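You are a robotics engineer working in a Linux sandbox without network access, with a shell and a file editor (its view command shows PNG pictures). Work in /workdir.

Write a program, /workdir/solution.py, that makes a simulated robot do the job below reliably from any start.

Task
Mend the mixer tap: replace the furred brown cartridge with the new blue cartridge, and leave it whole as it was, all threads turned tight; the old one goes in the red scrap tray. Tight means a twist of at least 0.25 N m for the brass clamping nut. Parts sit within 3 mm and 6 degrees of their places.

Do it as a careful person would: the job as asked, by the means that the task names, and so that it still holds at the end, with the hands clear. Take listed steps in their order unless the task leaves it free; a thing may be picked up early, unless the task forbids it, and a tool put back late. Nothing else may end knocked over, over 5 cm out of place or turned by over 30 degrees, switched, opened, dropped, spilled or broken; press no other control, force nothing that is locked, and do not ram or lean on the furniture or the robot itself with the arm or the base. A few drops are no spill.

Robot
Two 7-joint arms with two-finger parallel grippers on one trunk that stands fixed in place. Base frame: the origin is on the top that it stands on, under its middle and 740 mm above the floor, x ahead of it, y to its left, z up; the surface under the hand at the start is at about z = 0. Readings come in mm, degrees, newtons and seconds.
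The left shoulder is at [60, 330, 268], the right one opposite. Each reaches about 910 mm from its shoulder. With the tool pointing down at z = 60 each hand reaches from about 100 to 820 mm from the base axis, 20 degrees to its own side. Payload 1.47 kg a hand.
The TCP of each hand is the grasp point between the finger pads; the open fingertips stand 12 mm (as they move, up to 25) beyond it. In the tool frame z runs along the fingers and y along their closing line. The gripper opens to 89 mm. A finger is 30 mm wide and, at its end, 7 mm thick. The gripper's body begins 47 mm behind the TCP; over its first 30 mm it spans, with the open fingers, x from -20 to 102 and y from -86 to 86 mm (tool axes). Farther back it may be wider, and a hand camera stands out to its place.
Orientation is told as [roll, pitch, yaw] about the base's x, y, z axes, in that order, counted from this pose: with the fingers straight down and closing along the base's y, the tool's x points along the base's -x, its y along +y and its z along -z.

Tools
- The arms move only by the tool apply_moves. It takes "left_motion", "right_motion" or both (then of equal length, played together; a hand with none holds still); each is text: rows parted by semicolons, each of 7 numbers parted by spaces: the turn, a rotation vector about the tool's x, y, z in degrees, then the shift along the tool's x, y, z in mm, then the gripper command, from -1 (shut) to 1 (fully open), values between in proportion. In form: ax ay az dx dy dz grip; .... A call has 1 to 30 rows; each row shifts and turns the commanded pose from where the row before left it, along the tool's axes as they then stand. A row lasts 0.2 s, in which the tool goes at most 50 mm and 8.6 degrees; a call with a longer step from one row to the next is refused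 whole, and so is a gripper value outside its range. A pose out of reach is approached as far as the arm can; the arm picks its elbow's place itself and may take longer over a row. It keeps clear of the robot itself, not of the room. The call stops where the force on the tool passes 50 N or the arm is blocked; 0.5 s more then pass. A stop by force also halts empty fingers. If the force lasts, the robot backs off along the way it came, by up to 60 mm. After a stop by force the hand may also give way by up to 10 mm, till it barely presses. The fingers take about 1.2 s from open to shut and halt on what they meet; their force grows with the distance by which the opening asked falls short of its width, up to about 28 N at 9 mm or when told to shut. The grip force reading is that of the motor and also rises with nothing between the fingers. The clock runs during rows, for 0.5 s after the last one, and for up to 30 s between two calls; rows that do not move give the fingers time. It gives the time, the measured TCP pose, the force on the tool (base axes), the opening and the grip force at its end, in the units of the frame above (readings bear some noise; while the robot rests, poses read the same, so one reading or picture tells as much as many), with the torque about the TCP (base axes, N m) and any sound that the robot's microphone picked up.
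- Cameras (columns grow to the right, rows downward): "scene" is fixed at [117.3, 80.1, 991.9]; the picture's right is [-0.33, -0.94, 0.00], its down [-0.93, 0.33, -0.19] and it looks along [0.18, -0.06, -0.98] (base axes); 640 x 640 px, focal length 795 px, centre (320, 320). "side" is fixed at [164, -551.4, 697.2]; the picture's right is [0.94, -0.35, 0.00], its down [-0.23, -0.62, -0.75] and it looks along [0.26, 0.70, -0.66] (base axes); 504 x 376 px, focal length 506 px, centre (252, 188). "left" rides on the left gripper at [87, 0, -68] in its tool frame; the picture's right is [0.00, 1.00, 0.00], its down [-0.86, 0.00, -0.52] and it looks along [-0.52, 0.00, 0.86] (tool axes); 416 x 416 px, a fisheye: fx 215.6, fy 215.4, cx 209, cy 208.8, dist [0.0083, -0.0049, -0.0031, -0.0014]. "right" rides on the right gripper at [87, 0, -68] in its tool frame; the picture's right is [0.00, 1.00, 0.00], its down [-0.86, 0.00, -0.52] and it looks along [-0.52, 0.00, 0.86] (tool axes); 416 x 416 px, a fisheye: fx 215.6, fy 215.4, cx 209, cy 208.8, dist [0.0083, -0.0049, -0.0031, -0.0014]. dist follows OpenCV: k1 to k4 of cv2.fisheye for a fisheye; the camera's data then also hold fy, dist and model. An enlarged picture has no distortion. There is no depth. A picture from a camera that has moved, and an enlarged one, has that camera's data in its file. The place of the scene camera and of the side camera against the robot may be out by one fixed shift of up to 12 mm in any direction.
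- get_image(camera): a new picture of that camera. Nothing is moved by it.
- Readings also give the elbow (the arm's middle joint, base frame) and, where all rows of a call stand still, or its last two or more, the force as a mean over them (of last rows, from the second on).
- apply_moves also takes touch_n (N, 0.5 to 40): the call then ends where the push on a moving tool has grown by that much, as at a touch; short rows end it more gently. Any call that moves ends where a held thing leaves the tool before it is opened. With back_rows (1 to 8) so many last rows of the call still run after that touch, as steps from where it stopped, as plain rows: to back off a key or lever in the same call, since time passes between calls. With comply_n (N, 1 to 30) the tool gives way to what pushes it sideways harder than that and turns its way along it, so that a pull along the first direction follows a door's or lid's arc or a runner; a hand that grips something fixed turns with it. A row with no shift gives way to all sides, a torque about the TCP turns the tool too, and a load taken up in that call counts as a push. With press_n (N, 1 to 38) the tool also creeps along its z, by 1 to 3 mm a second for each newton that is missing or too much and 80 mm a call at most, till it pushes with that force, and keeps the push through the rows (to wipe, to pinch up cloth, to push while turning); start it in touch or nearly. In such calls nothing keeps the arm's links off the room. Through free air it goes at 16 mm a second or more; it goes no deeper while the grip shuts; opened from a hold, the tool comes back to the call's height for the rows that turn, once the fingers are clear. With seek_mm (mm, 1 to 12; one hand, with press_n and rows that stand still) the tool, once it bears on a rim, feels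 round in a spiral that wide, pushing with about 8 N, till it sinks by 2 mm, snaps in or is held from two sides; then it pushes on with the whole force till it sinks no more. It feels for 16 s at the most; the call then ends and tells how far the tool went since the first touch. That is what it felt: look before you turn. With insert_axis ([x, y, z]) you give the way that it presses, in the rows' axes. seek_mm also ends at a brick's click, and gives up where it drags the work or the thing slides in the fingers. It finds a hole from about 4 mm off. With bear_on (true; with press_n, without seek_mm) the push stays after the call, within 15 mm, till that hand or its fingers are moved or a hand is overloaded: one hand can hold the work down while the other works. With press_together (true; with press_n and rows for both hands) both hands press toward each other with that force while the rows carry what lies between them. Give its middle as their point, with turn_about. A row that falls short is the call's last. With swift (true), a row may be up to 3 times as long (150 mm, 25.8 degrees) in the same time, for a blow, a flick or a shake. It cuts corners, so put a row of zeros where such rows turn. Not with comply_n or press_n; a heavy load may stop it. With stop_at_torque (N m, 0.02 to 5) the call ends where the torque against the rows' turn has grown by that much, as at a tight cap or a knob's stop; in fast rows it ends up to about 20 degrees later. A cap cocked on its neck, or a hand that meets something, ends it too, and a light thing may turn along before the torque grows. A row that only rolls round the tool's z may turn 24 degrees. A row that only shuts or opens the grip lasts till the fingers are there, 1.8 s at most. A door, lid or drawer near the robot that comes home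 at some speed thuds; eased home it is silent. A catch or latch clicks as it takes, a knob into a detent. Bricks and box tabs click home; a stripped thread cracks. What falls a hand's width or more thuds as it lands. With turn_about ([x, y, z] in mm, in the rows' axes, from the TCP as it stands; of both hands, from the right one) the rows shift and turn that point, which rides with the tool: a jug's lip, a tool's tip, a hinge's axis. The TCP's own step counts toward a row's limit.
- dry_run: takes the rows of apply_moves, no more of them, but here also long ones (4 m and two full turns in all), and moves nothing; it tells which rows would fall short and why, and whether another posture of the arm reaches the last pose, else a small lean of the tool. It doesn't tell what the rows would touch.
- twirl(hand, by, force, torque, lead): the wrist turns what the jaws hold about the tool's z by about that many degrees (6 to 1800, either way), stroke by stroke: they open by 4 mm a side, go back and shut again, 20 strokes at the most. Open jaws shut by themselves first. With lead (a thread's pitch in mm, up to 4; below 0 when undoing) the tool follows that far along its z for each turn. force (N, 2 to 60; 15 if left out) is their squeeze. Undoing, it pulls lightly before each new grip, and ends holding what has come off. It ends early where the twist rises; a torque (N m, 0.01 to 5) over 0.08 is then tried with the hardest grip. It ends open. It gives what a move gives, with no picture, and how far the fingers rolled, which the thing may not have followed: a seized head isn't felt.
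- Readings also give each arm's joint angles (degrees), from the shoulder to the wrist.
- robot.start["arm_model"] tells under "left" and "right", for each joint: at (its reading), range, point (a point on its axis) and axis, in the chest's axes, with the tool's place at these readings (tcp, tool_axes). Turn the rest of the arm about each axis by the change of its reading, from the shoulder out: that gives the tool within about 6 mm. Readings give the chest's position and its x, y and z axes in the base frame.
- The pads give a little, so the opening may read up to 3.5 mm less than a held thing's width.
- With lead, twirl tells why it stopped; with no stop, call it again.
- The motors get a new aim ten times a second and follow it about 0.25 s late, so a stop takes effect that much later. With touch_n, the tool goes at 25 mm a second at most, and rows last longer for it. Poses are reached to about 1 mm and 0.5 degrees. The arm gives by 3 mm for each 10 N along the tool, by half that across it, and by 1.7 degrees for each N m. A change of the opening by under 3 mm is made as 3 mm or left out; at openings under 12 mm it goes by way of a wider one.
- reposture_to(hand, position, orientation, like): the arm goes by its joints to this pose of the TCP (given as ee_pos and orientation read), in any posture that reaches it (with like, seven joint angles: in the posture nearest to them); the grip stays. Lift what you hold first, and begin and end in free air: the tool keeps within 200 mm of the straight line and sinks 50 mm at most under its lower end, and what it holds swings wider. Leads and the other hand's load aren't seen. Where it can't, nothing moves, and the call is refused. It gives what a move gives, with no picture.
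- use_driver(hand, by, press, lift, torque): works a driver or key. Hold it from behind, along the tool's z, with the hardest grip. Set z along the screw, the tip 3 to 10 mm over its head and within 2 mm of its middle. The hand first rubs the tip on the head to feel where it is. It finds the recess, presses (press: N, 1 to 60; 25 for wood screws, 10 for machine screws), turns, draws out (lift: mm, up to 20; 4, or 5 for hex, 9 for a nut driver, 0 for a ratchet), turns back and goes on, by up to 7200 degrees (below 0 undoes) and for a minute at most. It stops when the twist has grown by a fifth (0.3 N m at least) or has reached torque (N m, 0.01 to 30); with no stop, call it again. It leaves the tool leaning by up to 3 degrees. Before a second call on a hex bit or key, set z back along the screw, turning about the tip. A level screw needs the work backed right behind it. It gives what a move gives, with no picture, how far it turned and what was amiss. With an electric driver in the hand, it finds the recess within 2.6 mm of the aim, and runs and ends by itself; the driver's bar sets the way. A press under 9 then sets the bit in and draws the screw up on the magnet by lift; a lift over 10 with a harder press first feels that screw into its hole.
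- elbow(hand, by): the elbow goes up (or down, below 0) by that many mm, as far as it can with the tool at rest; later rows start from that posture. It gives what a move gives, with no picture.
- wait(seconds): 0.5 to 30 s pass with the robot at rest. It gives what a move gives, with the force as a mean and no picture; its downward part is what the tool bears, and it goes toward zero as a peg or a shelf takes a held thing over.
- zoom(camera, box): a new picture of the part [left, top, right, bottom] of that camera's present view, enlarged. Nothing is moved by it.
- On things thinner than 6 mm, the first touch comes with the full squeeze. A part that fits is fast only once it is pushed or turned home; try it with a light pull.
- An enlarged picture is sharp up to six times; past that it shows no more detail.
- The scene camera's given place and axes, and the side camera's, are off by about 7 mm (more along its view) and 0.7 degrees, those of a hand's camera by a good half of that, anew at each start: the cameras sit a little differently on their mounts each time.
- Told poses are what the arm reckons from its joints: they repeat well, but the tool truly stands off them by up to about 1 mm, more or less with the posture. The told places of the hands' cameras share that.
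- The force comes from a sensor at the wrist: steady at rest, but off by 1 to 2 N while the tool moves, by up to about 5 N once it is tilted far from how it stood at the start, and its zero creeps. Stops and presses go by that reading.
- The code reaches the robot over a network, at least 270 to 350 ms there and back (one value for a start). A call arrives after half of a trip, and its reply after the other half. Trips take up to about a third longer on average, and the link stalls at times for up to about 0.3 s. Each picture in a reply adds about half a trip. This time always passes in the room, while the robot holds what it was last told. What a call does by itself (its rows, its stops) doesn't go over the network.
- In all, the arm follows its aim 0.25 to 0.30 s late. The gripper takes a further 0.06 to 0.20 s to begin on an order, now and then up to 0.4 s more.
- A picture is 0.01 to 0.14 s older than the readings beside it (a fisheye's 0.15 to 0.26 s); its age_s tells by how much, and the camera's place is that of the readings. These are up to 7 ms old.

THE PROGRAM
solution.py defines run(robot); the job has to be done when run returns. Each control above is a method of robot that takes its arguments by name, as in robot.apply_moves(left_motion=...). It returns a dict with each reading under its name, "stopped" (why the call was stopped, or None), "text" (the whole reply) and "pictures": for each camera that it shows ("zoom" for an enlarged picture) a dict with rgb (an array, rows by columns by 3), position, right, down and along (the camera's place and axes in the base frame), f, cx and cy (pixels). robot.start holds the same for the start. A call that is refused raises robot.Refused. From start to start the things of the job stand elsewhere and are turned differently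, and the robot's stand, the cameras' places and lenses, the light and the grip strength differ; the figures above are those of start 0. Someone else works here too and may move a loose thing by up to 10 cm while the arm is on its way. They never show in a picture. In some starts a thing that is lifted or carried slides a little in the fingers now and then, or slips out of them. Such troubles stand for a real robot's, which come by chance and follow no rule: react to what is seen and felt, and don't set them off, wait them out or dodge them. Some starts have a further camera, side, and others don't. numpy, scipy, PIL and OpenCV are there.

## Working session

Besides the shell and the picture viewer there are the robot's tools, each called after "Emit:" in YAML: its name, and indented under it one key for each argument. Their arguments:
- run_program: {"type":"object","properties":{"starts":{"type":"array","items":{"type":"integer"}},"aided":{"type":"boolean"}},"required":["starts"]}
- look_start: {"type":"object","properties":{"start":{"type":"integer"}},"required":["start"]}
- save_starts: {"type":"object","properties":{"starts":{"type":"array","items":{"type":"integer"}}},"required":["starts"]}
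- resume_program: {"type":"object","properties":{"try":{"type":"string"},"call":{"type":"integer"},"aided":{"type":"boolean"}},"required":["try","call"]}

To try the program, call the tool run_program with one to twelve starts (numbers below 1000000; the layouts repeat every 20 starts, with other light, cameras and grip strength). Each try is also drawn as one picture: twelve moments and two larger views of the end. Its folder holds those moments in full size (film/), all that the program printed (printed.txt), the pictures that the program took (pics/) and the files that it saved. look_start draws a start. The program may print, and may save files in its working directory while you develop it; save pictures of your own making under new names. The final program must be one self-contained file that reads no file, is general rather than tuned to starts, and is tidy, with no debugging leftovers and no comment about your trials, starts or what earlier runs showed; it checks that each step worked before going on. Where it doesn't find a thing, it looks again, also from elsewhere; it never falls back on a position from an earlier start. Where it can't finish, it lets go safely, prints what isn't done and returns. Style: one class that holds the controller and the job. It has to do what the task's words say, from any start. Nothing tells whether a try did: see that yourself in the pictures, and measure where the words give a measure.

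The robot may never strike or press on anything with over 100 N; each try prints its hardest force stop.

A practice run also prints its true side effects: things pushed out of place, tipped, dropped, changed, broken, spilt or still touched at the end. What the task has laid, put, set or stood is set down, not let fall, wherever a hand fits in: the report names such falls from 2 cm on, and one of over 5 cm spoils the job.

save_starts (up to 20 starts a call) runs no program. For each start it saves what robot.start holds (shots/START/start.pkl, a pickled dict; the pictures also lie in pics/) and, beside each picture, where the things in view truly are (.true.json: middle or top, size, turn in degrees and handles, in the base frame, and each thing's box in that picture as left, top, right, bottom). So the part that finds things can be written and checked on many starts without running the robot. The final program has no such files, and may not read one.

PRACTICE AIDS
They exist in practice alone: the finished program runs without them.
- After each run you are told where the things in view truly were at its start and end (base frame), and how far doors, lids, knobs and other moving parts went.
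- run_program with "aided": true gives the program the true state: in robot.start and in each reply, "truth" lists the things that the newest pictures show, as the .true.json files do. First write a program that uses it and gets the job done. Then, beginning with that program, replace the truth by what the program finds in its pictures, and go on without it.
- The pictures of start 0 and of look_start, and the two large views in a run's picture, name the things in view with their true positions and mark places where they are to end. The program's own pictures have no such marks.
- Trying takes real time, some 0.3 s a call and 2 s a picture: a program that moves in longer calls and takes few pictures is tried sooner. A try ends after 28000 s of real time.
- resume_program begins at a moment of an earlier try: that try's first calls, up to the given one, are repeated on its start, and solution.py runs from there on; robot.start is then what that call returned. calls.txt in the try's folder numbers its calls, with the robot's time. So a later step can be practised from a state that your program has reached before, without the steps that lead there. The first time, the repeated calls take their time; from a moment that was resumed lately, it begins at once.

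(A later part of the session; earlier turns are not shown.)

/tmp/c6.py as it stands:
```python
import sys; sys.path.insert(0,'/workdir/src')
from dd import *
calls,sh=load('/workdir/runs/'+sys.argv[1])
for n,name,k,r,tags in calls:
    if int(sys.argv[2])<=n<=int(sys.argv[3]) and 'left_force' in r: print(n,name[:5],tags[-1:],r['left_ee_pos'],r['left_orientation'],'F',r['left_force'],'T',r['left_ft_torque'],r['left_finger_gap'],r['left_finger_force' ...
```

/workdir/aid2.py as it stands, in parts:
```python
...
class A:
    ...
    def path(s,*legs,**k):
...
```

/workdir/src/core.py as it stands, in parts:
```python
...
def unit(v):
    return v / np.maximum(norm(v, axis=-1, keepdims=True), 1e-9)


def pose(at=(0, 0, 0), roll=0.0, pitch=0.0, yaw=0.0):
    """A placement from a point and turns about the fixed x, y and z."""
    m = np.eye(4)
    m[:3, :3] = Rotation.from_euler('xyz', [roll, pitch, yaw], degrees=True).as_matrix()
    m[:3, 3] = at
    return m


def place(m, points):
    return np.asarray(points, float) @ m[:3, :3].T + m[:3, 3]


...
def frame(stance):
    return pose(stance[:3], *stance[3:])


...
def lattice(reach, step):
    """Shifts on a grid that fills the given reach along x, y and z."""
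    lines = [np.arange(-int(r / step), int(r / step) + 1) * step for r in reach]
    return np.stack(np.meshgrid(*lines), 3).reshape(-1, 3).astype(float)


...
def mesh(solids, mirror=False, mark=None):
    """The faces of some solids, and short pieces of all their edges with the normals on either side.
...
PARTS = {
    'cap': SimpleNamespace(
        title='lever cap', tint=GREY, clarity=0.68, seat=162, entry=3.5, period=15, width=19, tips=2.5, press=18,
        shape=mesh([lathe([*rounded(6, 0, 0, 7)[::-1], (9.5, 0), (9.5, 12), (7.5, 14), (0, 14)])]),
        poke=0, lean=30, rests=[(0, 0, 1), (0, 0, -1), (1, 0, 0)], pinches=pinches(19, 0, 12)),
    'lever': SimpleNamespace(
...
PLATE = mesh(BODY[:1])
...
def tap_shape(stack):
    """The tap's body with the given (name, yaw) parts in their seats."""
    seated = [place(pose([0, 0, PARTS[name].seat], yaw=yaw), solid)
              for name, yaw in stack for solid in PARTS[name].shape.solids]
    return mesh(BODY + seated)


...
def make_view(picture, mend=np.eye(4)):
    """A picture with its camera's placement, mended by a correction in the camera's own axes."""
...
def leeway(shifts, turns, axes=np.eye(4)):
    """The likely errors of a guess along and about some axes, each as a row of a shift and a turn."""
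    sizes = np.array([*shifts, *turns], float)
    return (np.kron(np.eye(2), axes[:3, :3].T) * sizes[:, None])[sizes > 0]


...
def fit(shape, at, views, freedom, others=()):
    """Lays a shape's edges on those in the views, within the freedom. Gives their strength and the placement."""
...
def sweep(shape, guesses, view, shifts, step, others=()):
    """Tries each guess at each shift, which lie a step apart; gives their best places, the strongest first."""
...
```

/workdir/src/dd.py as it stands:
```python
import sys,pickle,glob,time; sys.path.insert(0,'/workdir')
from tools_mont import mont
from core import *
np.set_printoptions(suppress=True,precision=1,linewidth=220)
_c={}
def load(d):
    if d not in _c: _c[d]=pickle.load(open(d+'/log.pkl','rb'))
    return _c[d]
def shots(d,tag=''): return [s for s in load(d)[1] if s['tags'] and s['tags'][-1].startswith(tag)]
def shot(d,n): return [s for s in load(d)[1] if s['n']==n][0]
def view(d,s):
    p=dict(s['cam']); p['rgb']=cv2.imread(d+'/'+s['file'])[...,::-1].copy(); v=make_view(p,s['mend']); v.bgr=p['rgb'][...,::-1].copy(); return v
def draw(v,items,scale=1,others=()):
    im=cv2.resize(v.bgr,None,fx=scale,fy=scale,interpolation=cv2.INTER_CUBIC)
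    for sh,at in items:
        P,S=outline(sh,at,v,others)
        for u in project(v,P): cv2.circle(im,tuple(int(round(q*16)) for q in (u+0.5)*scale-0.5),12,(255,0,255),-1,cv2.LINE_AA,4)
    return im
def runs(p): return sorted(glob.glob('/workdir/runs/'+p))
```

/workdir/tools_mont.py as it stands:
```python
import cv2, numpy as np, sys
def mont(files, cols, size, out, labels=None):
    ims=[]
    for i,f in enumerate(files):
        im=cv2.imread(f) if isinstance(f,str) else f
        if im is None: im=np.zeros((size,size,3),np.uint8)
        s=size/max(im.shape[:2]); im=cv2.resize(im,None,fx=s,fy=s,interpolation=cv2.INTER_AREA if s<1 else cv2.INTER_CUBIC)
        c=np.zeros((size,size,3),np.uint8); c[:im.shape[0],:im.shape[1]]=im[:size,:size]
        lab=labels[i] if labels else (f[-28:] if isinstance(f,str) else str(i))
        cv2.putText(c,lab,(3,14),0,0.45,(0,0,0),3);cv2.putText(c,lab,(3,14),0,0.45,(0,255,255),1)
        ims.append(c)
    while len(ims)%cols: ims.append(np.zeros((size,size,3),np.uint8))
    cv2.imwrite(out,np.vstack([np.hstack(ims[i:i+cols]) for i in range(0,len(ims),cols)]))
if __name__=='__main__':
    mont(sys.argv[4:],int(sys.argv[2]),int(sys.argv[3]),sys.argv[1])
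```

```bash
cd /workdir; python /tmp/c6.py 029_start103 668 704 | cut -c1-220; python - <<'E'
import sys; sys.path.insert(0,'/workdir/src')
from dd import *
calls,sh=load('/workdir/runs/029_start103')
for n,name,k,r,tags in calls:
    if 683<=n<=702: print(n,{a:(v if 'motion' not in a else v[:70]) for a,v in k.items()}, r.get('text','')[-200:].replace('\n',' | ') if r.get('stopped') else '')
E
```

```text
668 apply ['enter-nut'] [257.7, 86.4, 142.1] [0.5, -0.7, -103.9] F [-1.7, -0.2, 6.2] T [0.05, 0.02, -0.01] 42.5 27.9  []
669 apply ['enter-nut'] [256.2, 85.9, 142.4] [0.5, -0.7, -103.9] F [0.1, -0.6, 0.5] T [0.09, -0.02, 0.01] 42.5 27.2  []
670 apply ['enter-nut'] [256.8, 85.4, 142.0] [0.5, -0.7, -103.9] F [-0.8, -0.6, 0.4] T [0.12, -0.1, 0.0] 42.5 27.2 , as far along as the tool got []
671 apply ['enter-nut'] [257.4, 85.2, 142.1] [0.2, -0.8, -103.9] F [-0.9, -0.1, 6.3] T [0.04, -0.02, 0.01] 42.5 27.3  []
672 apply ['enter-nut'] [257.3, 85.2, 142.1] [0.2, -0.9, -103.9] F [-0.6, -0.1, 3.0] T [0.05, -0.02, 0.01] 42.5 27.6  []
673 apply ['enter-nut'] [257.1, 85.2, 141.9] [0.2, -0.8, -103.9] F [-0.5, -0.5, -0.5] T [0.11, -0.06, 0.01] 42.5 27.3 , as far along as the tool got []
674 apply ['enter-nut'] [257.3, 85.5, 127.5] [0.2, -0.8, -103.9] F [-0.4, -0.4, -1.0] T [0.08, -0.04, 0.01] 42.5 27.2  []
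675 apply [] [257.2, 85.5, 127.5] [0.2, -0.8, -103.9] F [-0.6, -0.4, -0.4] T [0.08, -0.08, 0.01] 58.0 0.0  []
676 apply [] [256.7, 86.2, 162.2] [0.3, -0.8, -103.8] F [-0.9, 0.0, 0.0] T [0.03, -0.12, 0.01] 58.0 0.0  []
677 apply ['get_ready'] [257.2, 85.7, 420.0] [0.3, -0.9, -103.9] F [-0.1, -0.4, -0.4] T [0.08, -0.01, 0.01] 58.0 0.0  []
678 repos ['get_ready'] [359.9, 260.0, 420.1] [0.0, 0.0, 0.1] F [-0.5, -0.3, -0.1] T [0.06, -0.07, 0.01] 58.0 0.1  []
679 apply ['find_on_tap-nut'] [256.3, 85.8, 225.6] [-0.1, 0.1, -0.3] F [-0.7, -0.2, -0.2] T [0.04, -0.1, 0.01] 88.7 0.1  []
682 apply ['put_on-nut'] [258.2, 85.5, 152.6] [0.3, 0.9, 17.7] F [-0.3, -0.3, -0.4] T [0.06, -0.05, 0.01] 58.0 0.0  []
683 apply ['put_on-nut'] [257.5, 85.6, 116.5] [0.3, 0.9, 17.6] F [-0.7, -0.2, 0.1] T [0.05, -0.09, 0.01] 58.0 0.0  []
684 apply ['put_on-nut'] [257.6, 85.4, 117.0] [0.2, 0.9, 17.6] F [-0.4, -0.1, 0.4] T [0.02, -0.07, 0.01] 42.5 27.9  []
685 apply ['unscrew-nut'] [258.2, 85.7, 116.8] [0.2, 0.8, 28.0] F [1.5, 2.0, 0.0] T [0.05, -0.1, -1.04] 45.6 28.1  []
686 apply ['unscrew-nut'] [260.1, 84.6, 119.4] [-0.5, 0.3, -54.4] F [5.4, -1.9, -2.5] T [-0.04, -0.16, -0.84] 47.1 27.6  []
687 apply ['unscrew-nut'] [260.2, 84.5, 119.4] [-0.5, 0.3, -54.6] F [-0.5, -0.6, 0.0] T [0.1, -0.07, 0.01] 61.7 0.0  []
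688 apply ['unscrew-nut'] [257.5, 85.3, 118.6] [0.3, 0.7, 6.4] F [-0.6, 0.0, 0.3] T [0.07, -0.06, 0.02] 61.7 0.0  []
689 apply ['unscrew-nut'] [257.6, 86.1, 118.5] [0.3, 0.1, 5.7] F [-0.2, -0.3, 0.0] T [0.07, -0.03, 0.01] 61.7 0.1  []
690 apply ['unscrew-nut'] [257.1, 91.5, 119.4] [1.0, 0.4, 5.8] F [0.8, 15.7, 7.0] T [0.46, -0.14, -0.03] 48.0 27.6  []
691 apply ['unscrew-nut'] [253.9, 92.9, 120.0] [-0.1, 1.5, -54.9] F [-8.3, 18.2, 8.7] T [0.28, -0.02, -0.01] 42.8 27.5  []
692 apply ['unscrew-nut'] [253.4, 93.5, 119.6] [-0.1, 1.5, -54.9] F [-0.1, -0.3, 0.1] T [0.06, 0.0, 0.0] 62.0 0.1  []
693 apply ['unscrew-nut'] [257.0, 85.6, 121.2] [0.0, 0.0, 5.1] F [-0.6, -0.3, 0.0] T [0.06, -0.09, 0.02] 62.0 0.1  []
694 apply ['unscrew-nut'] [257.0, 85.7, 121.0] [0.0, 0.0, 5.2] F [-0.3, -0.6, 0.0] T [0.1, -0.04, 0.01] 62.0 0.0  []
695 apply ['unscrew-nut'] [256.4, 90.6, 120.7] [1.0, 0.4, 5.3] F [-2.2, 13.1, 6.5] T [0.28, -0.08, -0.01] 42.5 27.9  []
696 apply ['unscrew-nut'] [256.0, 89.4, 120.8] [0.0, 0.9, -55.1] F [-1.1, 7.0, -0.1] T [0.26, -0.02, 0.0] 42.5 27.5  []
697 apply ['unscrew-nut'] [256.1, 89.4, 120.7] [0.1, 0.9, -55.1] F [-0.4, -0.4, 0.0] T [0.07, -0.04, 0.01] 62.0 0.1  []
698 apply ['unscrew-nut'] [257.2, 86.3, 122.3] [0.3, 0.2, 4.5] F [-0.4, -0.6, -0.1] T [0.11, -0.05, 0.01] 62.0 0.0  []
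699 apply ['unscrew-nut'] [257.2, 85.2, 122.3] [0.2, -0.6, 4.8] F [-0.4, -0.4, 0.3] T [0.07, -0.04, 0.01] 62.0 0.1  []
700 apply ['unscrew-nut'] [256.6, 90.3, 122.4] [0.9, -0.4, 5.1] F [-2.4, 13.7, 8.8] T [0.39, 0.09, -0.02] 42.5 27.3  []
701 apply ['unscrew-nut'] [255.0, 88.8, 122.8] [-0.4, 0.7, -123.1] F [-7.9, 7.7, 4.5] T [0.2, 0.04, 0.01] 42.5 27.0  []
702 apply ['unscrew-nut'] [256.4, 86.0, 127.9] [0.4, 0.6, -123.1] F [-1.3, 1.8, -0.7] T [0.12, -0.05, 0.01] 42.5 27.5  []
703 apply ['enter-nut'] [257.3, 85.6, 173.1] [0.5, 0.5, -123.1] F [-0.4, -0.2, -1.1] T [0.05, -0.05, 0.0] 42.5 28.1  []
704 apply ['enter-nut'] [256.7, 85.9, 223.0] [0.5, -0.3, -102.6] F [-0.8, -0.3, -0.8] T [0.07, -0.11, 0.01] 42.5 27.4  []
683 {'left_motion': '-0.0006 -0.0013 -0.0036 -0.0116 -0.0136 4.3780 0.3034; -0.0006 -0.0013', 'touch_n': 5} 
684 {'left_motion': '0.0000 0.0000 0.0000 0.0000 0.0000 0.0000 -1.0000'} 
685 {'left_motion': '0.0000 0.0000 -3.0000 0.0000 0.0000 -0.0000 -1.0000; 0.0000 0.0000 -3.'} 
686 {'left_motion': '0.0000 0.0000 -14.5789 0.0000 0.0000 -0.0607 -1.0000; 0.0000 0.0000 -1', 'stop_at_torque': 0.3} 
687 {'left_motion': '0.0000 0.0000 0.0000 0.0000 0.0000 0.0000 0.3933'} 
688 {'left_motion': '0.0000 0.0000 20.0000 0.0000 0.0000 -0.0000 0.3933; 0.0000 0.0000 20.0'} 
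689 {'left_motion': '0.0505 -0.6640 1.2797 0.5363 0.5357 -0.2733 0.3933'} 
690 {'left_motion': '0.0000 0.0000 0.0000 0.0000 0.0000 0.0000 -1.0000'} 
691 {'left_motion': '0.0000 0.0000 -14.9826 0.0000 0.0000 -0.0624 -1.0000; 0.0000 0.0000 -1', 'stop_at_torque': 0.3} 
692 {'left_motion': '0.0000 0.0000 0.0000 0.0000 0.0000 0.0000 0.3933'} 
693 {'left_motion': '0.0000 0.0000 20.0000 0.0000 0.0000 -0.0000 0.3933; 0.0000 0.0000 20.0'} 
694 {'left_motion': '-0.0800 0.0000 0.0288 0.0822 0.0866 0.4698 0.3933'} 
695 {'left_motion': '0.0000 0.0000 0.0000 0.0000 0.0000 0.0000 -1.0000'} 
696 {'left_motion': '0.0000 0.0000 -14.9948 0.0000 0.0000 -0.0625 -1.0000; 0.0000 0.0000 -1', 'stop_at_torque': 0.3} 
697 {'left_motion': '0.0000 0.0000 0.0000 0.0000 0.0000 0.0000 0.3933'} 
698 {'left_motion': '0.0000 0.0000 20.0000 0.0000 0.0000 -0.0000 0.3933; 0.0000 0.0000 20.0'} 
699 {'left_motion': '0.0767 -0.7599 -0.1093 -0.0280 -0.6264 0.8389 0.3933'} 
700 {'left_motion': '0.0000 0.0000 0.0000 0.0000 0.0000 0.0000 -1.0000'} 
701 {'left_motion': '0.0000 0.0000 -14.5115 0.0000 0.0000 -0.0605 -1.0000; 0.0000 0.0000 -1', 'stop_at_torque': 0.3} 
702 {'left_motion': '-0.0000 0.0000 0.0000 0.0076 -0.0044 -0.6249 -1.0000; -0.0000 0.0000 0', 'touch_n': 7} 
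```

```bash
cd /workdir; nproc; cat > /tmp/cal5.py <<'E'
import sys,re
sys.path.insert(0,'/workdir/src')
from dd import *
np.set_printoptions(suppress=True,precision=2,linewidth=220,floatmode='fixed',sign=' ')
from multiprocessing import Pool
COLUMN=lambda stack: mesh(tap_shape(stack).solids[1:])
def one(d):
    ss=shots(d,'calibrate')
    if len(ss)<10: return None
    ss=ss[:10]
    out={}
    for mode in ('old','none','column'):
        sights=[];W=[]
        for i,s in enumerate(ss):
            v=view(d,s); k=i%2
            shape,foot=[(PARTS['cap'].shape,162),(PLATE,0)][k]
            st=tuple(s['stack'].items())
            others={'old':[(tap_shape(st),s['tap'])],'none':[], 'column':[(COLUMN(st),s['tap'])] if k else []}[mode]
            g=sweep(shape,[s['tap']@pose([0,0,foot])],v,lattice((22,22,0),1.2),1.2,others)[0]
            if mode=='column' and k: others=[(COLUMN(st),g)]
            w,at=fit(shape,g,[v],leeway((2,2,3),(0,0,1)),others)
            W.append(w)
            sights.append((k,v.at@inv(s['mend']),place(inv(v.at)@at,[0,0,shape.hull[:,2].max()])))
        tops=np.array([(0,0,176.),(0,0,22)])
        def misses(x):
            mend, feet = frame(x[:6]), x[6:].reshape(2, 3)
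            errors = np.array([place(inv(told @ mend), feet[k] + tops[k]) - seen for k, told, seen in sights])
            rays = unit(np.array([seen for *_, seen in sights]))
            errors -= 0.7 * rays * np.sum(errors * rays, 1, keepdims=True)
            return np.r_[errors.ravel() / 0.2, x[:3] / 6, x[3:6] / 0.6, x[8] / 0.5, (feet[1] - feet[0]) / 0.4]
        c=ss[0]['tap'][:3,3]
        r=least_squares(misses,np.r_[np.zeros(6),c,c],loss='cauchy',f_scale=3)
        out[mode]=dict(x=r.x,cost=r.cost,bad=int(np.sum(np.abs(r.fun[:30])>5)),W=np.array(W),sights=sights,fun=r.fun)
    return d,out
if __name__=='__main__':
    ds={}
    for d in runs('*'):
        if glob.glob(d+'/log.pkl') and int(d.split('/')[-1][:3])>=15: ds[d.split('start')[-1]]=d
    with Pool(2) as p: R=[r for r in p.map(one,list(ds.values())) if r]
    pickle.dump(R,open('/tmp/cal5.pkl','wb'))
    for d,o in R:
        print(d[14:].ljust(13),*['| %5.1f %d %s'%(o[m]['cost'],o[m]['bad'],o[m]['x'][:6]) for m in o])
E
time python /tmp/cal5.py
```

```text
2multiprocessing.pool.RemoteTraceback: 
"""
Traceback (most recent call last):
  File "/tmp/cal5.py", line 8, in one
    ss=shots(d,'calibrate')
  File "/workdir/src/dd.py", line 9, in shots
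    def shots(d,tag=''): return [s for s in load(d)[1] if s['tags'] and s['tags'][-1].startswith(tag)]
                                                          ~^^^^^^^^
KeyError: 'tags'
"""

The above exception was the direct cause of the following exception:

Traceback (most recent call last):
  File "/tmp/cal5.py", line 39, in <module>
    with Pool(2) as p: R=[r for r in p.map(one,list(ds.values())) if r]
                                     ~~~~~^^^^^^^^^^^^^^^^^^^^^^^
KeyError: 'tags'

real	1m7.479s
user	2m5.812s
sys	0m4.215s
```

```bash
cd /workdir; sed -i "s/>=15:/>=20:/; s/    ss=shots(d,'calibrate')/    if 'tags' not in load(d)[1][0]: return None\n    ss=shots(d,'calibrate')/" /tmp/cal5.py; time python /tmp/cal5.py
```

```text
multiprocessing.pool.RemoteTraceback: 
"""
Traceback (most recent call last):
  File "/tmp/cal5.py", line 8, in one
    if 'tags' not in load(d)[1][0]: return None
                     ~~~~~~~~~~^^^
IndexError: list index out of range
"""

The above exception was the direct cause of the following exception:

Traceback (most recent call last):
  File "/tmp/cal5.py", line 40, in <module>
    with Pool(2) as p: R=[r for r in p.map(one,list(ds.values())) if r]
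                                     ~~~~~^^^^^^^^^^^^^^^^^^^^^^^
IndexError: list index out of range

real	0m45.861s
user	1m19.619s
sys	0m2.980s
```

```bash
cd /workdir; sed -i "s/if 'tags' not in load(d)\[1\]\[0\]/if not load(d)[1] or 'tags' not in load(d)[1][0]/" /tmp/cal5.py; time python /tmp/cal5.py
```

```text
023_start21   |  25.3 0 [ 2.36  1.43 -3.11  0.18  0.19 -0.36] |   5.3 0 [ 2.77  1.45 -2.95  0.24  0.03 -0.21] |   5.3 0 [ 2.78  1.47 -2.96  0.24  0.03 -0.20]
027_start22   |   7.1 0 [-2.43 -0.06  0.17 -0.12  0.02 -0.07] |   9.1 0 [-2.35 -0.06 -0.04 -0.10 -0.02 -0.03] |   6.6 0 [-2.26 -0.07 -0.08 -0.11 -0.05 -0.01]
023_start23   |  22.7 0 [ 1.83  0.56 -2.27  0.36  0.14  0.31] |  22.8 0 [ 1.47  1.36 -3.15  0.57  0.28  0.39] |  21.9 0 [ 1.47  1.35 -3.15  0.57  0.28  0.39]
023_start24   |  16.1 1 [ 0.42  5.17 -2.11  0.35  0.22 -0.38] |   7.3 0 [ 0.81  5.10 -1.99  0.34  0.07 -0.09] |   7.5 0 [ 0.81  5.11 -1.98  0.35  0.07 -0.10]
027_start29   |   7.2 0 [-0.66  0.27  2.33  0.33  0.03  0.17] |   8.2 0 [-0.77  0.32  2.32  0.37  0.08  0.10] |   8.4 0 [-0.77  0.32  2.33  0.37  0.08  0.09]
022_start37   |  12.5 0 [-3.54 -2.77 -1.91  0.07 -0.47  0.02] |  18.7 0 [-3.36 -2.61 -2.03  0.14 -0.54  0.07] |  19.2 0 [-3.35 -2.63 -2.05  0.13 -0.54  0.08]
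023_start38   |  13.1 0 [-0.72  0.09 -6.15  0.26  0.40  0.22] |  14.3 0 [-1.18  0.08 -6.35  0.30  0.56  0.00] |  14.0 0 [-1.20  0.08 -6.36  0.29  0.57 -0.01]
023_start39   |   7.5 0 [-0.43 -0.04  1.09 -0.13  0.16  0.08] |   5.4 0 [-0.50 -0.25  0.82 -0.19  0.17  0.04] |   5.3 0 [-0.47 -0.25  0.81 -0.19  0.16  0.05]
022_start40   |   8.1 0 [-0.29 -0.41  0.81 -0.15  0.10 -0.90] |   8.6 0 [-0.42 -0.48  0.85 -0.19  0.14 -0.94] |   8.5 0 [-0.38 -0.49  0.86 -0.19  0.13 -0.93]
022_start41   |   9.7 0 [-1.50  0.78  2.59 -0.08  0.24 -0.44] |   8.9 0 [-1.57  0.76  2.64 -0.09  0.26 -0.47] |   8.8 0 [-1.51  0.79  2.61 -0.08  0.24 -0.45]
022_start42   |  23.0 0 [-2.10  4.01 -5.84  0.59 -0.29 -0.12] |  40.7 2 [-2.23  3.44 -5.41  0.57 -0.26 -0.11] |  11.7 0 [-2.15  3.51 -5.57  0.60 -0.29 -0.08]
022_start43   |  11.9 0 [-3.66  1.58  3.21  0.52 -0.25  0.13] |  11.4 0 [-3.49  1.69  2.95  0.55 -0.33  0.21] |  11.4 0 [-3.53  1.68  2.93  0.54 -0.31  0.19]
022_start44   |   5.4 0 [-2.16 -0.55  8.20  0.63 -0.29 -0.11] |   4.6 0 [-2.16 -0.54  8.31  0.64 -0.29 -0.10] |   5.0 0 [-2.20 -0.53  8.29  0.64 -0.27 -0.13]
022_start45   |   5.7 0 [ 1.41 -1.31  5.60  0.32 -0.03 -0.64] |   7.0 0 [ 1.56 -1.23  5.42  0.34 -0.07 -0.61] |   7.0 0 [ 1.57 -1.25  5.43  0.34 -0.07 -0.61]
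027_start47   |  12.0 0 [-0.22 -2.59 -2.17  0.36  0.59 -0.09] |  23.7 0 [-0.12 -2.42 -2.19  0.48  0.56 -0.09] |  24.0 0 [-0.16 -2.45 -2.18  0.47  0.58 -0.11]
023_start50   |   8.9 0 [-4.11 -1.78  3.94  0.36 -0.13  0.07] |  10.7 0 [-4.07 -1.71  3.86  0.37 -0.15  0.10] |  10.6 0 [-4.05 -1.71  3.90  0.37 -0.15  0.10]
023_start51   |   9.8 0 [-3.04 -3.47  1.95  0.25  0.45 -0.01] |   8.8 0 [-3.11 -3.17  1.98  0.36  0.47 -0.06] |   9.8 0 [-3.14 -3.18  2.02  0.36  0.48 -0.07]
029_start103  |  52.6 1 [ 0.19  4.65 -4.37  0.89  0.21 -0.55] |  15.0 0 [ 0.79  2.72 -7.72  0.31 -0.02 -0.16] |  15.4 0 [ 0.78  2.71 -7.72  0.31 -0.02 -0.15]
real	1m11.301s
user	2m12.611s
sys	0m4.433s
```

```bash
cd /workdir; cat > /tmp/cal6.py <<'E'
import sys,re
sys.path.insert(0,'/workdir/src')
from dd import *
np.set_printoptions(suppress=True,precision=2,linewidth=220,floatmode='fixed',sign=' ')
R=pickle.load(open('/tmp/cal5.pkl','rb'))
tot={m:[] for m in ('old','none','column')}
for d,o in R:
    E={m:[] for m in o}
    for line in open(d+'/log.txt'):
        m=re.match(r' *(\d+) +measure_grasp (\w+) True .* at \[(.*?)\] tilt \d+ \| ERR \[(.*?)\].* age 0',line)
        if not m: continue
        s=shot(d,int(m[1])); p=np.array(m[3].split(),float); e=np.array(m[4].split(),float)
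        told=make_view(dict(s['cam'],rgb=np.zeros((4,4,3)))).at
        for k in o:
            q=place(told@frame(o[k]['x'][:6])@inv(s['mend'])@inv(told),p)
            E[k].append(frame(s['seen'])[:3,:3].T@(q-p+e))
    if len(E['old'])>4:
        print(d[14:].ljust(13),len(E['old']),*['| %s'%np.median(E[k],0) for k in o], np.std(E['column'],0))
        for k in o: tot[k].append(np.median(E[k],0))
for k in tot: print(k,np.mean(tot[k],0),np.std(tot[k],0))
E
python /tmp/cal6.py
```

```text
023_start21   12 | [ 0.72  0.12  0.30] | [ 0.74  0.18  0.10] | [ 0.74  0.18  0.11] [ 0.87  0.39  0.85]
027_start22   11 | [ 0.80  0.79 -0.20] | [ 0.68  0.80 -0.05] | [ 0.67  0.83  0.00] [ 1.26  0.48  1.04]
023_start23   12 | [-0.01  0.85  0.25] | [-0.12  0.74  1.10] | [-0.12  0.74  1.10] [ 0.31  0.62  0.79]
023_start24   12 | [ 0.25 -0.19  0.50] | [ 0.25 -0.25  0.36] | [ 0.26 -0.24  0.36] [ 0.53  0.36  0.62]
027_start29   9 | [ 1.30 -0.81  0.30] | [ 1.28 -0.83  0.30] | [ 1.29 -0.83  0.29] [ 0.53  0.32  0.51]
023_start38   12 | [ 0.75 -0.43  0.35] | [ 0.57 -0.47  0.45] | [ 0.57 -0.47  0.46] [ 0.65  0.49  0.80]
023_start39   15 | [ 0.87  0.00 -0.33] | [ 0.65 -0.01 -0.11] | [ 0.64 -0.01 -0.10] [ 0.73  0.93  0.80]
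027_start47   13 | [ 1.00  0.08 -1.30] | [ 0.97  0.11 -1.41] | [ 0.96  0.12 -1.41] [ 1.38  0.38  0.87]
023_start50   12 | [-0.05 -0.21  0.25] | [-0.05 -0.22  0.33] | [-0.04 -0.22  0.29] [ 0.92  0.46  0.83]
023_start51   13 | [-0.10 -0.10  0.60] | [ 0.01 -0.09  0.56] | [ 0.02 -0.09  0.52] [ 0.98  0.31  0.89]
029_start103  35 | [ 2.64  0.63 -2.70] | [ 0.19  0.55  0.06] | [ 0.19  0.55  0.06] [ 0.83  0.38  0.34]
old [ 0.74  0.07 -0.18] [ 0.75  0.49  0.95]
none [ 0.47  0.05  0.15] [ 0.43  0.48  0.59]
column [ 0.47  0.05  0.15] [ 0.43  0.48  0.58]
```

```bash
cd /workdir; sed -n 276,280p runs/029_start103/calls.txt; cat > solution.py <<'E'
import numpy as np
def run(robot):
    def show(r, tag):
        print(tag, r['t'], r['left_ee_pos'], r['left_orientation'], 'F', r['left_force'], 'T', r['left_ft_torque'], r['left_finger_gap'], r['stopped'], [x for x in r['text'].split('\n') if 'left_' not in x and 'right_' not in x and 'chest' not in x][-3:])
        for t in r.get('truth', []):
            if 'nut' in t['name'] or 'body' in t['name']: print('   ', t['name'], t.get('centre'), t.get('tilt'), t.get('yaw'))
    show(robot.start, 'start')
    r = robot.apply_moves(left_motion='; '.join(['0 0 0 0 0 0 -1'] * 5), press_n=8, seek_mm=5)
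    show(r, 'seek')
    show(robot.get_image(camera='left'), 'img') if 0 else None
    r = robot.get_image(camera='left')
    for t in r.get('truth', []):
        if 'nut' in t['name'] or 'body' in t['name']: print('   ', t['name'], t.get('centre'), t.get('tilt'), t.get('yaw'))
E
```

```text
276 499.3 s zoom
277 501.0 s apply_moves
278 502.0 s apply_moves
279 506.5 s apply_moves
280 508.4 s apply_moves
```

Emit:
resume_program:
  try: "029_start103"
  call: 279
  aided: true

```text
start 103: the program ran to its end; ended at 521 s after 2 calls; force stops 0; side effects: mt nut is still touched; picture: runs/030_start103/film.png
truly, at the start (base frame, mm): new blue cartridge middle [245.0, -106.0, 49.0], turned 60.0 degrees; yellow limit ring middle [255.0, 85.0, 129.0], turned -90.0 degrees; chrome dome cover middle [255.0, 85.0, 102.0], turned -90.0 degrees; chrome tap lever middle [226.0, 85.0, 152.0], turned -90.0 degrees; black lever cap middle [255.0, 85.0, 169.0], turned -90.0 degrees; red scrap tray top [121.0, -68.0, 11.0], turned 75.0 degrees; tap leaflet middle [549.0, 64.0, 133.0], turned -92.0 degrees; tap body middle [231.0, 85.0, 52.0], turned -90.0 degrees; tap service board middle [290.0, 85.0, 5.0], turned -90.0 degrees; red scrap tray middle [119.0, -68.0, 22.0], turned 75.0 degrees; orange towel middle [292.0, -369.0, 23.0], its own corners [[268.0, -413.0, 3.0], [401.0, -485.0, 11.0], [405.0, -419.0, 25.0], [155.0, -358.0, 3.0]], 26% lying open; teal work t-shirt middle [311.0, 544.0, 46.0], its own corners (two of the hem, then the upper outer ends) [[354.0, 642.0, 2.0], [335.0, 610.0, 1.0], [271.0, 641.0, 31.0], [285.0, 640.0, 4.0]], the middle of its top edge [289.0, 485.0, 79.0], 12% lying open
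truly, at the end (base frame, mm): new blue cartridge middle [254.0, 85.0, 113.0], turned -89.0 degrees; yellow limit ring middle [366.0, 188.0, 16.0], turned -90.0 degrees; brass clamping nut middle [256.0, 84.0, 108.0], turned 166.0 degrees; chrome dome cover middle [372.0, 100.0, 30.0], turned -61.0 degrees; chrome tap lever middle [369.0, -11.0, 26.0], turned -90.0 degrees; black lever cap middle [300.0, -45.0, 17.0], turned -90.0 degrees; furred brown cartridge middle [114.0, -68.0, 49.0], turned -84.0 degrees; red scrap tray top [120.0, -68.0, 11.0], turned 75.0 degrees; tap body middle [232.0, 85.0, 52.0], turned -90.0 degrees; tap service board middle [290.0, 85.0, 5.0], turned -90.0 degrees; red scrap tray middle [119.0, -68.0, 22.0], turned 75.0 degrees; tap leaflet middle [549.0, 64.0, 133.0], turned -92.0 degrees; orange towel middle [292.0, -369.0, 23.0], its own corners [[268.0, -413.0, 3.0], [401.0, -485.0, 11.0], [405.0, -419.0, 25.0], [155.0, -358.0, 3.0]], 26% lying open
start 506.5 [256.4, 88.2, 142.8] [0.3, -0.7, -104.0] F [-0.3, -0.1, 0.2] T [0.07, -0.03, 0.0] 42.5 stopped in row 18 (left hand): the force on the tool changed by as much as was asked; the commanded pose now lies on the row's line, as far along as the tool got ['t: 506.5', "left joints allow a turn about the tool's z of: [350.0, -100.0]", "stopped in row 18 (left hand): the force on the tool changed by as much as was asked; the commanded pose now lies on the row's line, as far along as the tool got"]
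    tap body [232.0, 85.0, 52.0] 0 -90.0
seek 520.5 [256.9, 84.3, 124.0] [-1.2, 0.3, -104.1] F [-0.2, 0.3, -0.2] T [0.07, 0.02, 0.01] 42.5 stopped in row 5 (left hand): it sank and bears again, or is held from two sides; the commanded pose is now the measured one ["left joints allow a turn about the tool's z of: [350.0, -90.0]", 'the left tool went since the first touch: [0.2, -3.0, -18.8]', 'stopped in row 5 (left hand): it sank and bears again, or is held from two sides; the commanded pose is now the measured one']
    tap body [232.0, 85.0, 52.0] 0 -90.0
    brass clamping nut [256.0, 84.0, 108.0] 1 166.0
    tap body [232.0, 85.0, 52.0] 0 -90.0
```

```bash
cd /workdir; cat > /tmp/h1.py <<'E'
import sys
sys.path.insert(0,'/workdir/src')
from dd import *
from collections import Counter,defaultdict
H=defaultdict(list)
for d in runs('023_*')+runs('027_*'):
    calls,sh=load(d)
    cur=None;n=0
    for i,(k,name,kw,r,tags) in enumerate(calls):
        t=tags[-1] if tags else ''
        e=[x for x in tags if x.startswith('enter')]
        if e and e[0]!=cur: cur=e[0];H[cur].append(0)
        if not e: cur=None
        if e and 'comply_n' in kw: H[cur][-1]+=1
    u=[(k,r) for k,name,kw,r,tags in calls if tags and tags[-1].startswith('unscrew')]
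    print(d[14:],[ (r['left_ft_torque'][2], r['left_finger_gap'], r['left_force'][2]) for k,r in u[:2]],len(u))
for k in H: print(k,H[k])
E
python /tmp/h1.py
```

```text
023_start20 [(0.04, 42.4, 1.9), (-0.04, 42.4, 0.1)] 23
023_start21 [(-0.05, 42.5, -0.6), (-0.01, 42.5, -3.6)] 18
023_start22 [(-0.02, 42.5, 0.0), (0.04, 42.5, -0.2)] 23
023_start23 [(0.04, 42.4, 2.4), (-0.05, 42.4, -0.3)] 23
023_start24 [(-0.06, 42.3, 0.3), (-0.04, 42.3, -2.4)] 23
023_start29 [(-0.06, 42.3, 0.3), (-0.03, 42.3, -3.6)] 23
023_start38 [(0.07, 42.4, -0.3), (-0.02, 42.4, -0.3)] 18
023_start39 [(0.05, 42.4, 1.6), (-0.04, 42.4, -1.2)] 18
023_start46 [(0.02, 42.2, 2.3), (-0.04, 42.2, 0.1)] 18
023_start47 [(0.06, 42.5, 1.2), (0.04, 42.5, 1.1)] 23
023_start50 [(-0.04, 42.5, 0.3), (0.04, 42.5, -4.4)] 18
023_start51 [(0.05, 42.5, 0.9), (-0.03, 42.5, -2.0)] 18
027_start22 [] 0
027_start29 [] 0
027_start47 [] 0
enter-new [7, 0, 7, 1, 0, 1, 0, 9, 0, 1, 1, 0]
enter-nut [1, 2, 3, 0, 3, 0, 3, 2, 1, 0, 0, 0]
enter-dome [0, 0, 0, 0, 0, 0, 0, 0, 0, 0, 0, 0]
enter-ring [1, 0, 0, 0, 0, 0, 1, 0, 0, 1, 0, 0]
enter-lever [0, 0, 1, 1, 0, 1, 1, 0, 0, 1, 0, 0, 0, 0, 1, 0, 1, 1, 1, 1, 1, 0, 1, 0, 1, 0]
enter-cap [0, 0, 0, 0, 0, 0, 0, 0, 0, 0, 0, 0, 0, 0, 0, 0]
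```

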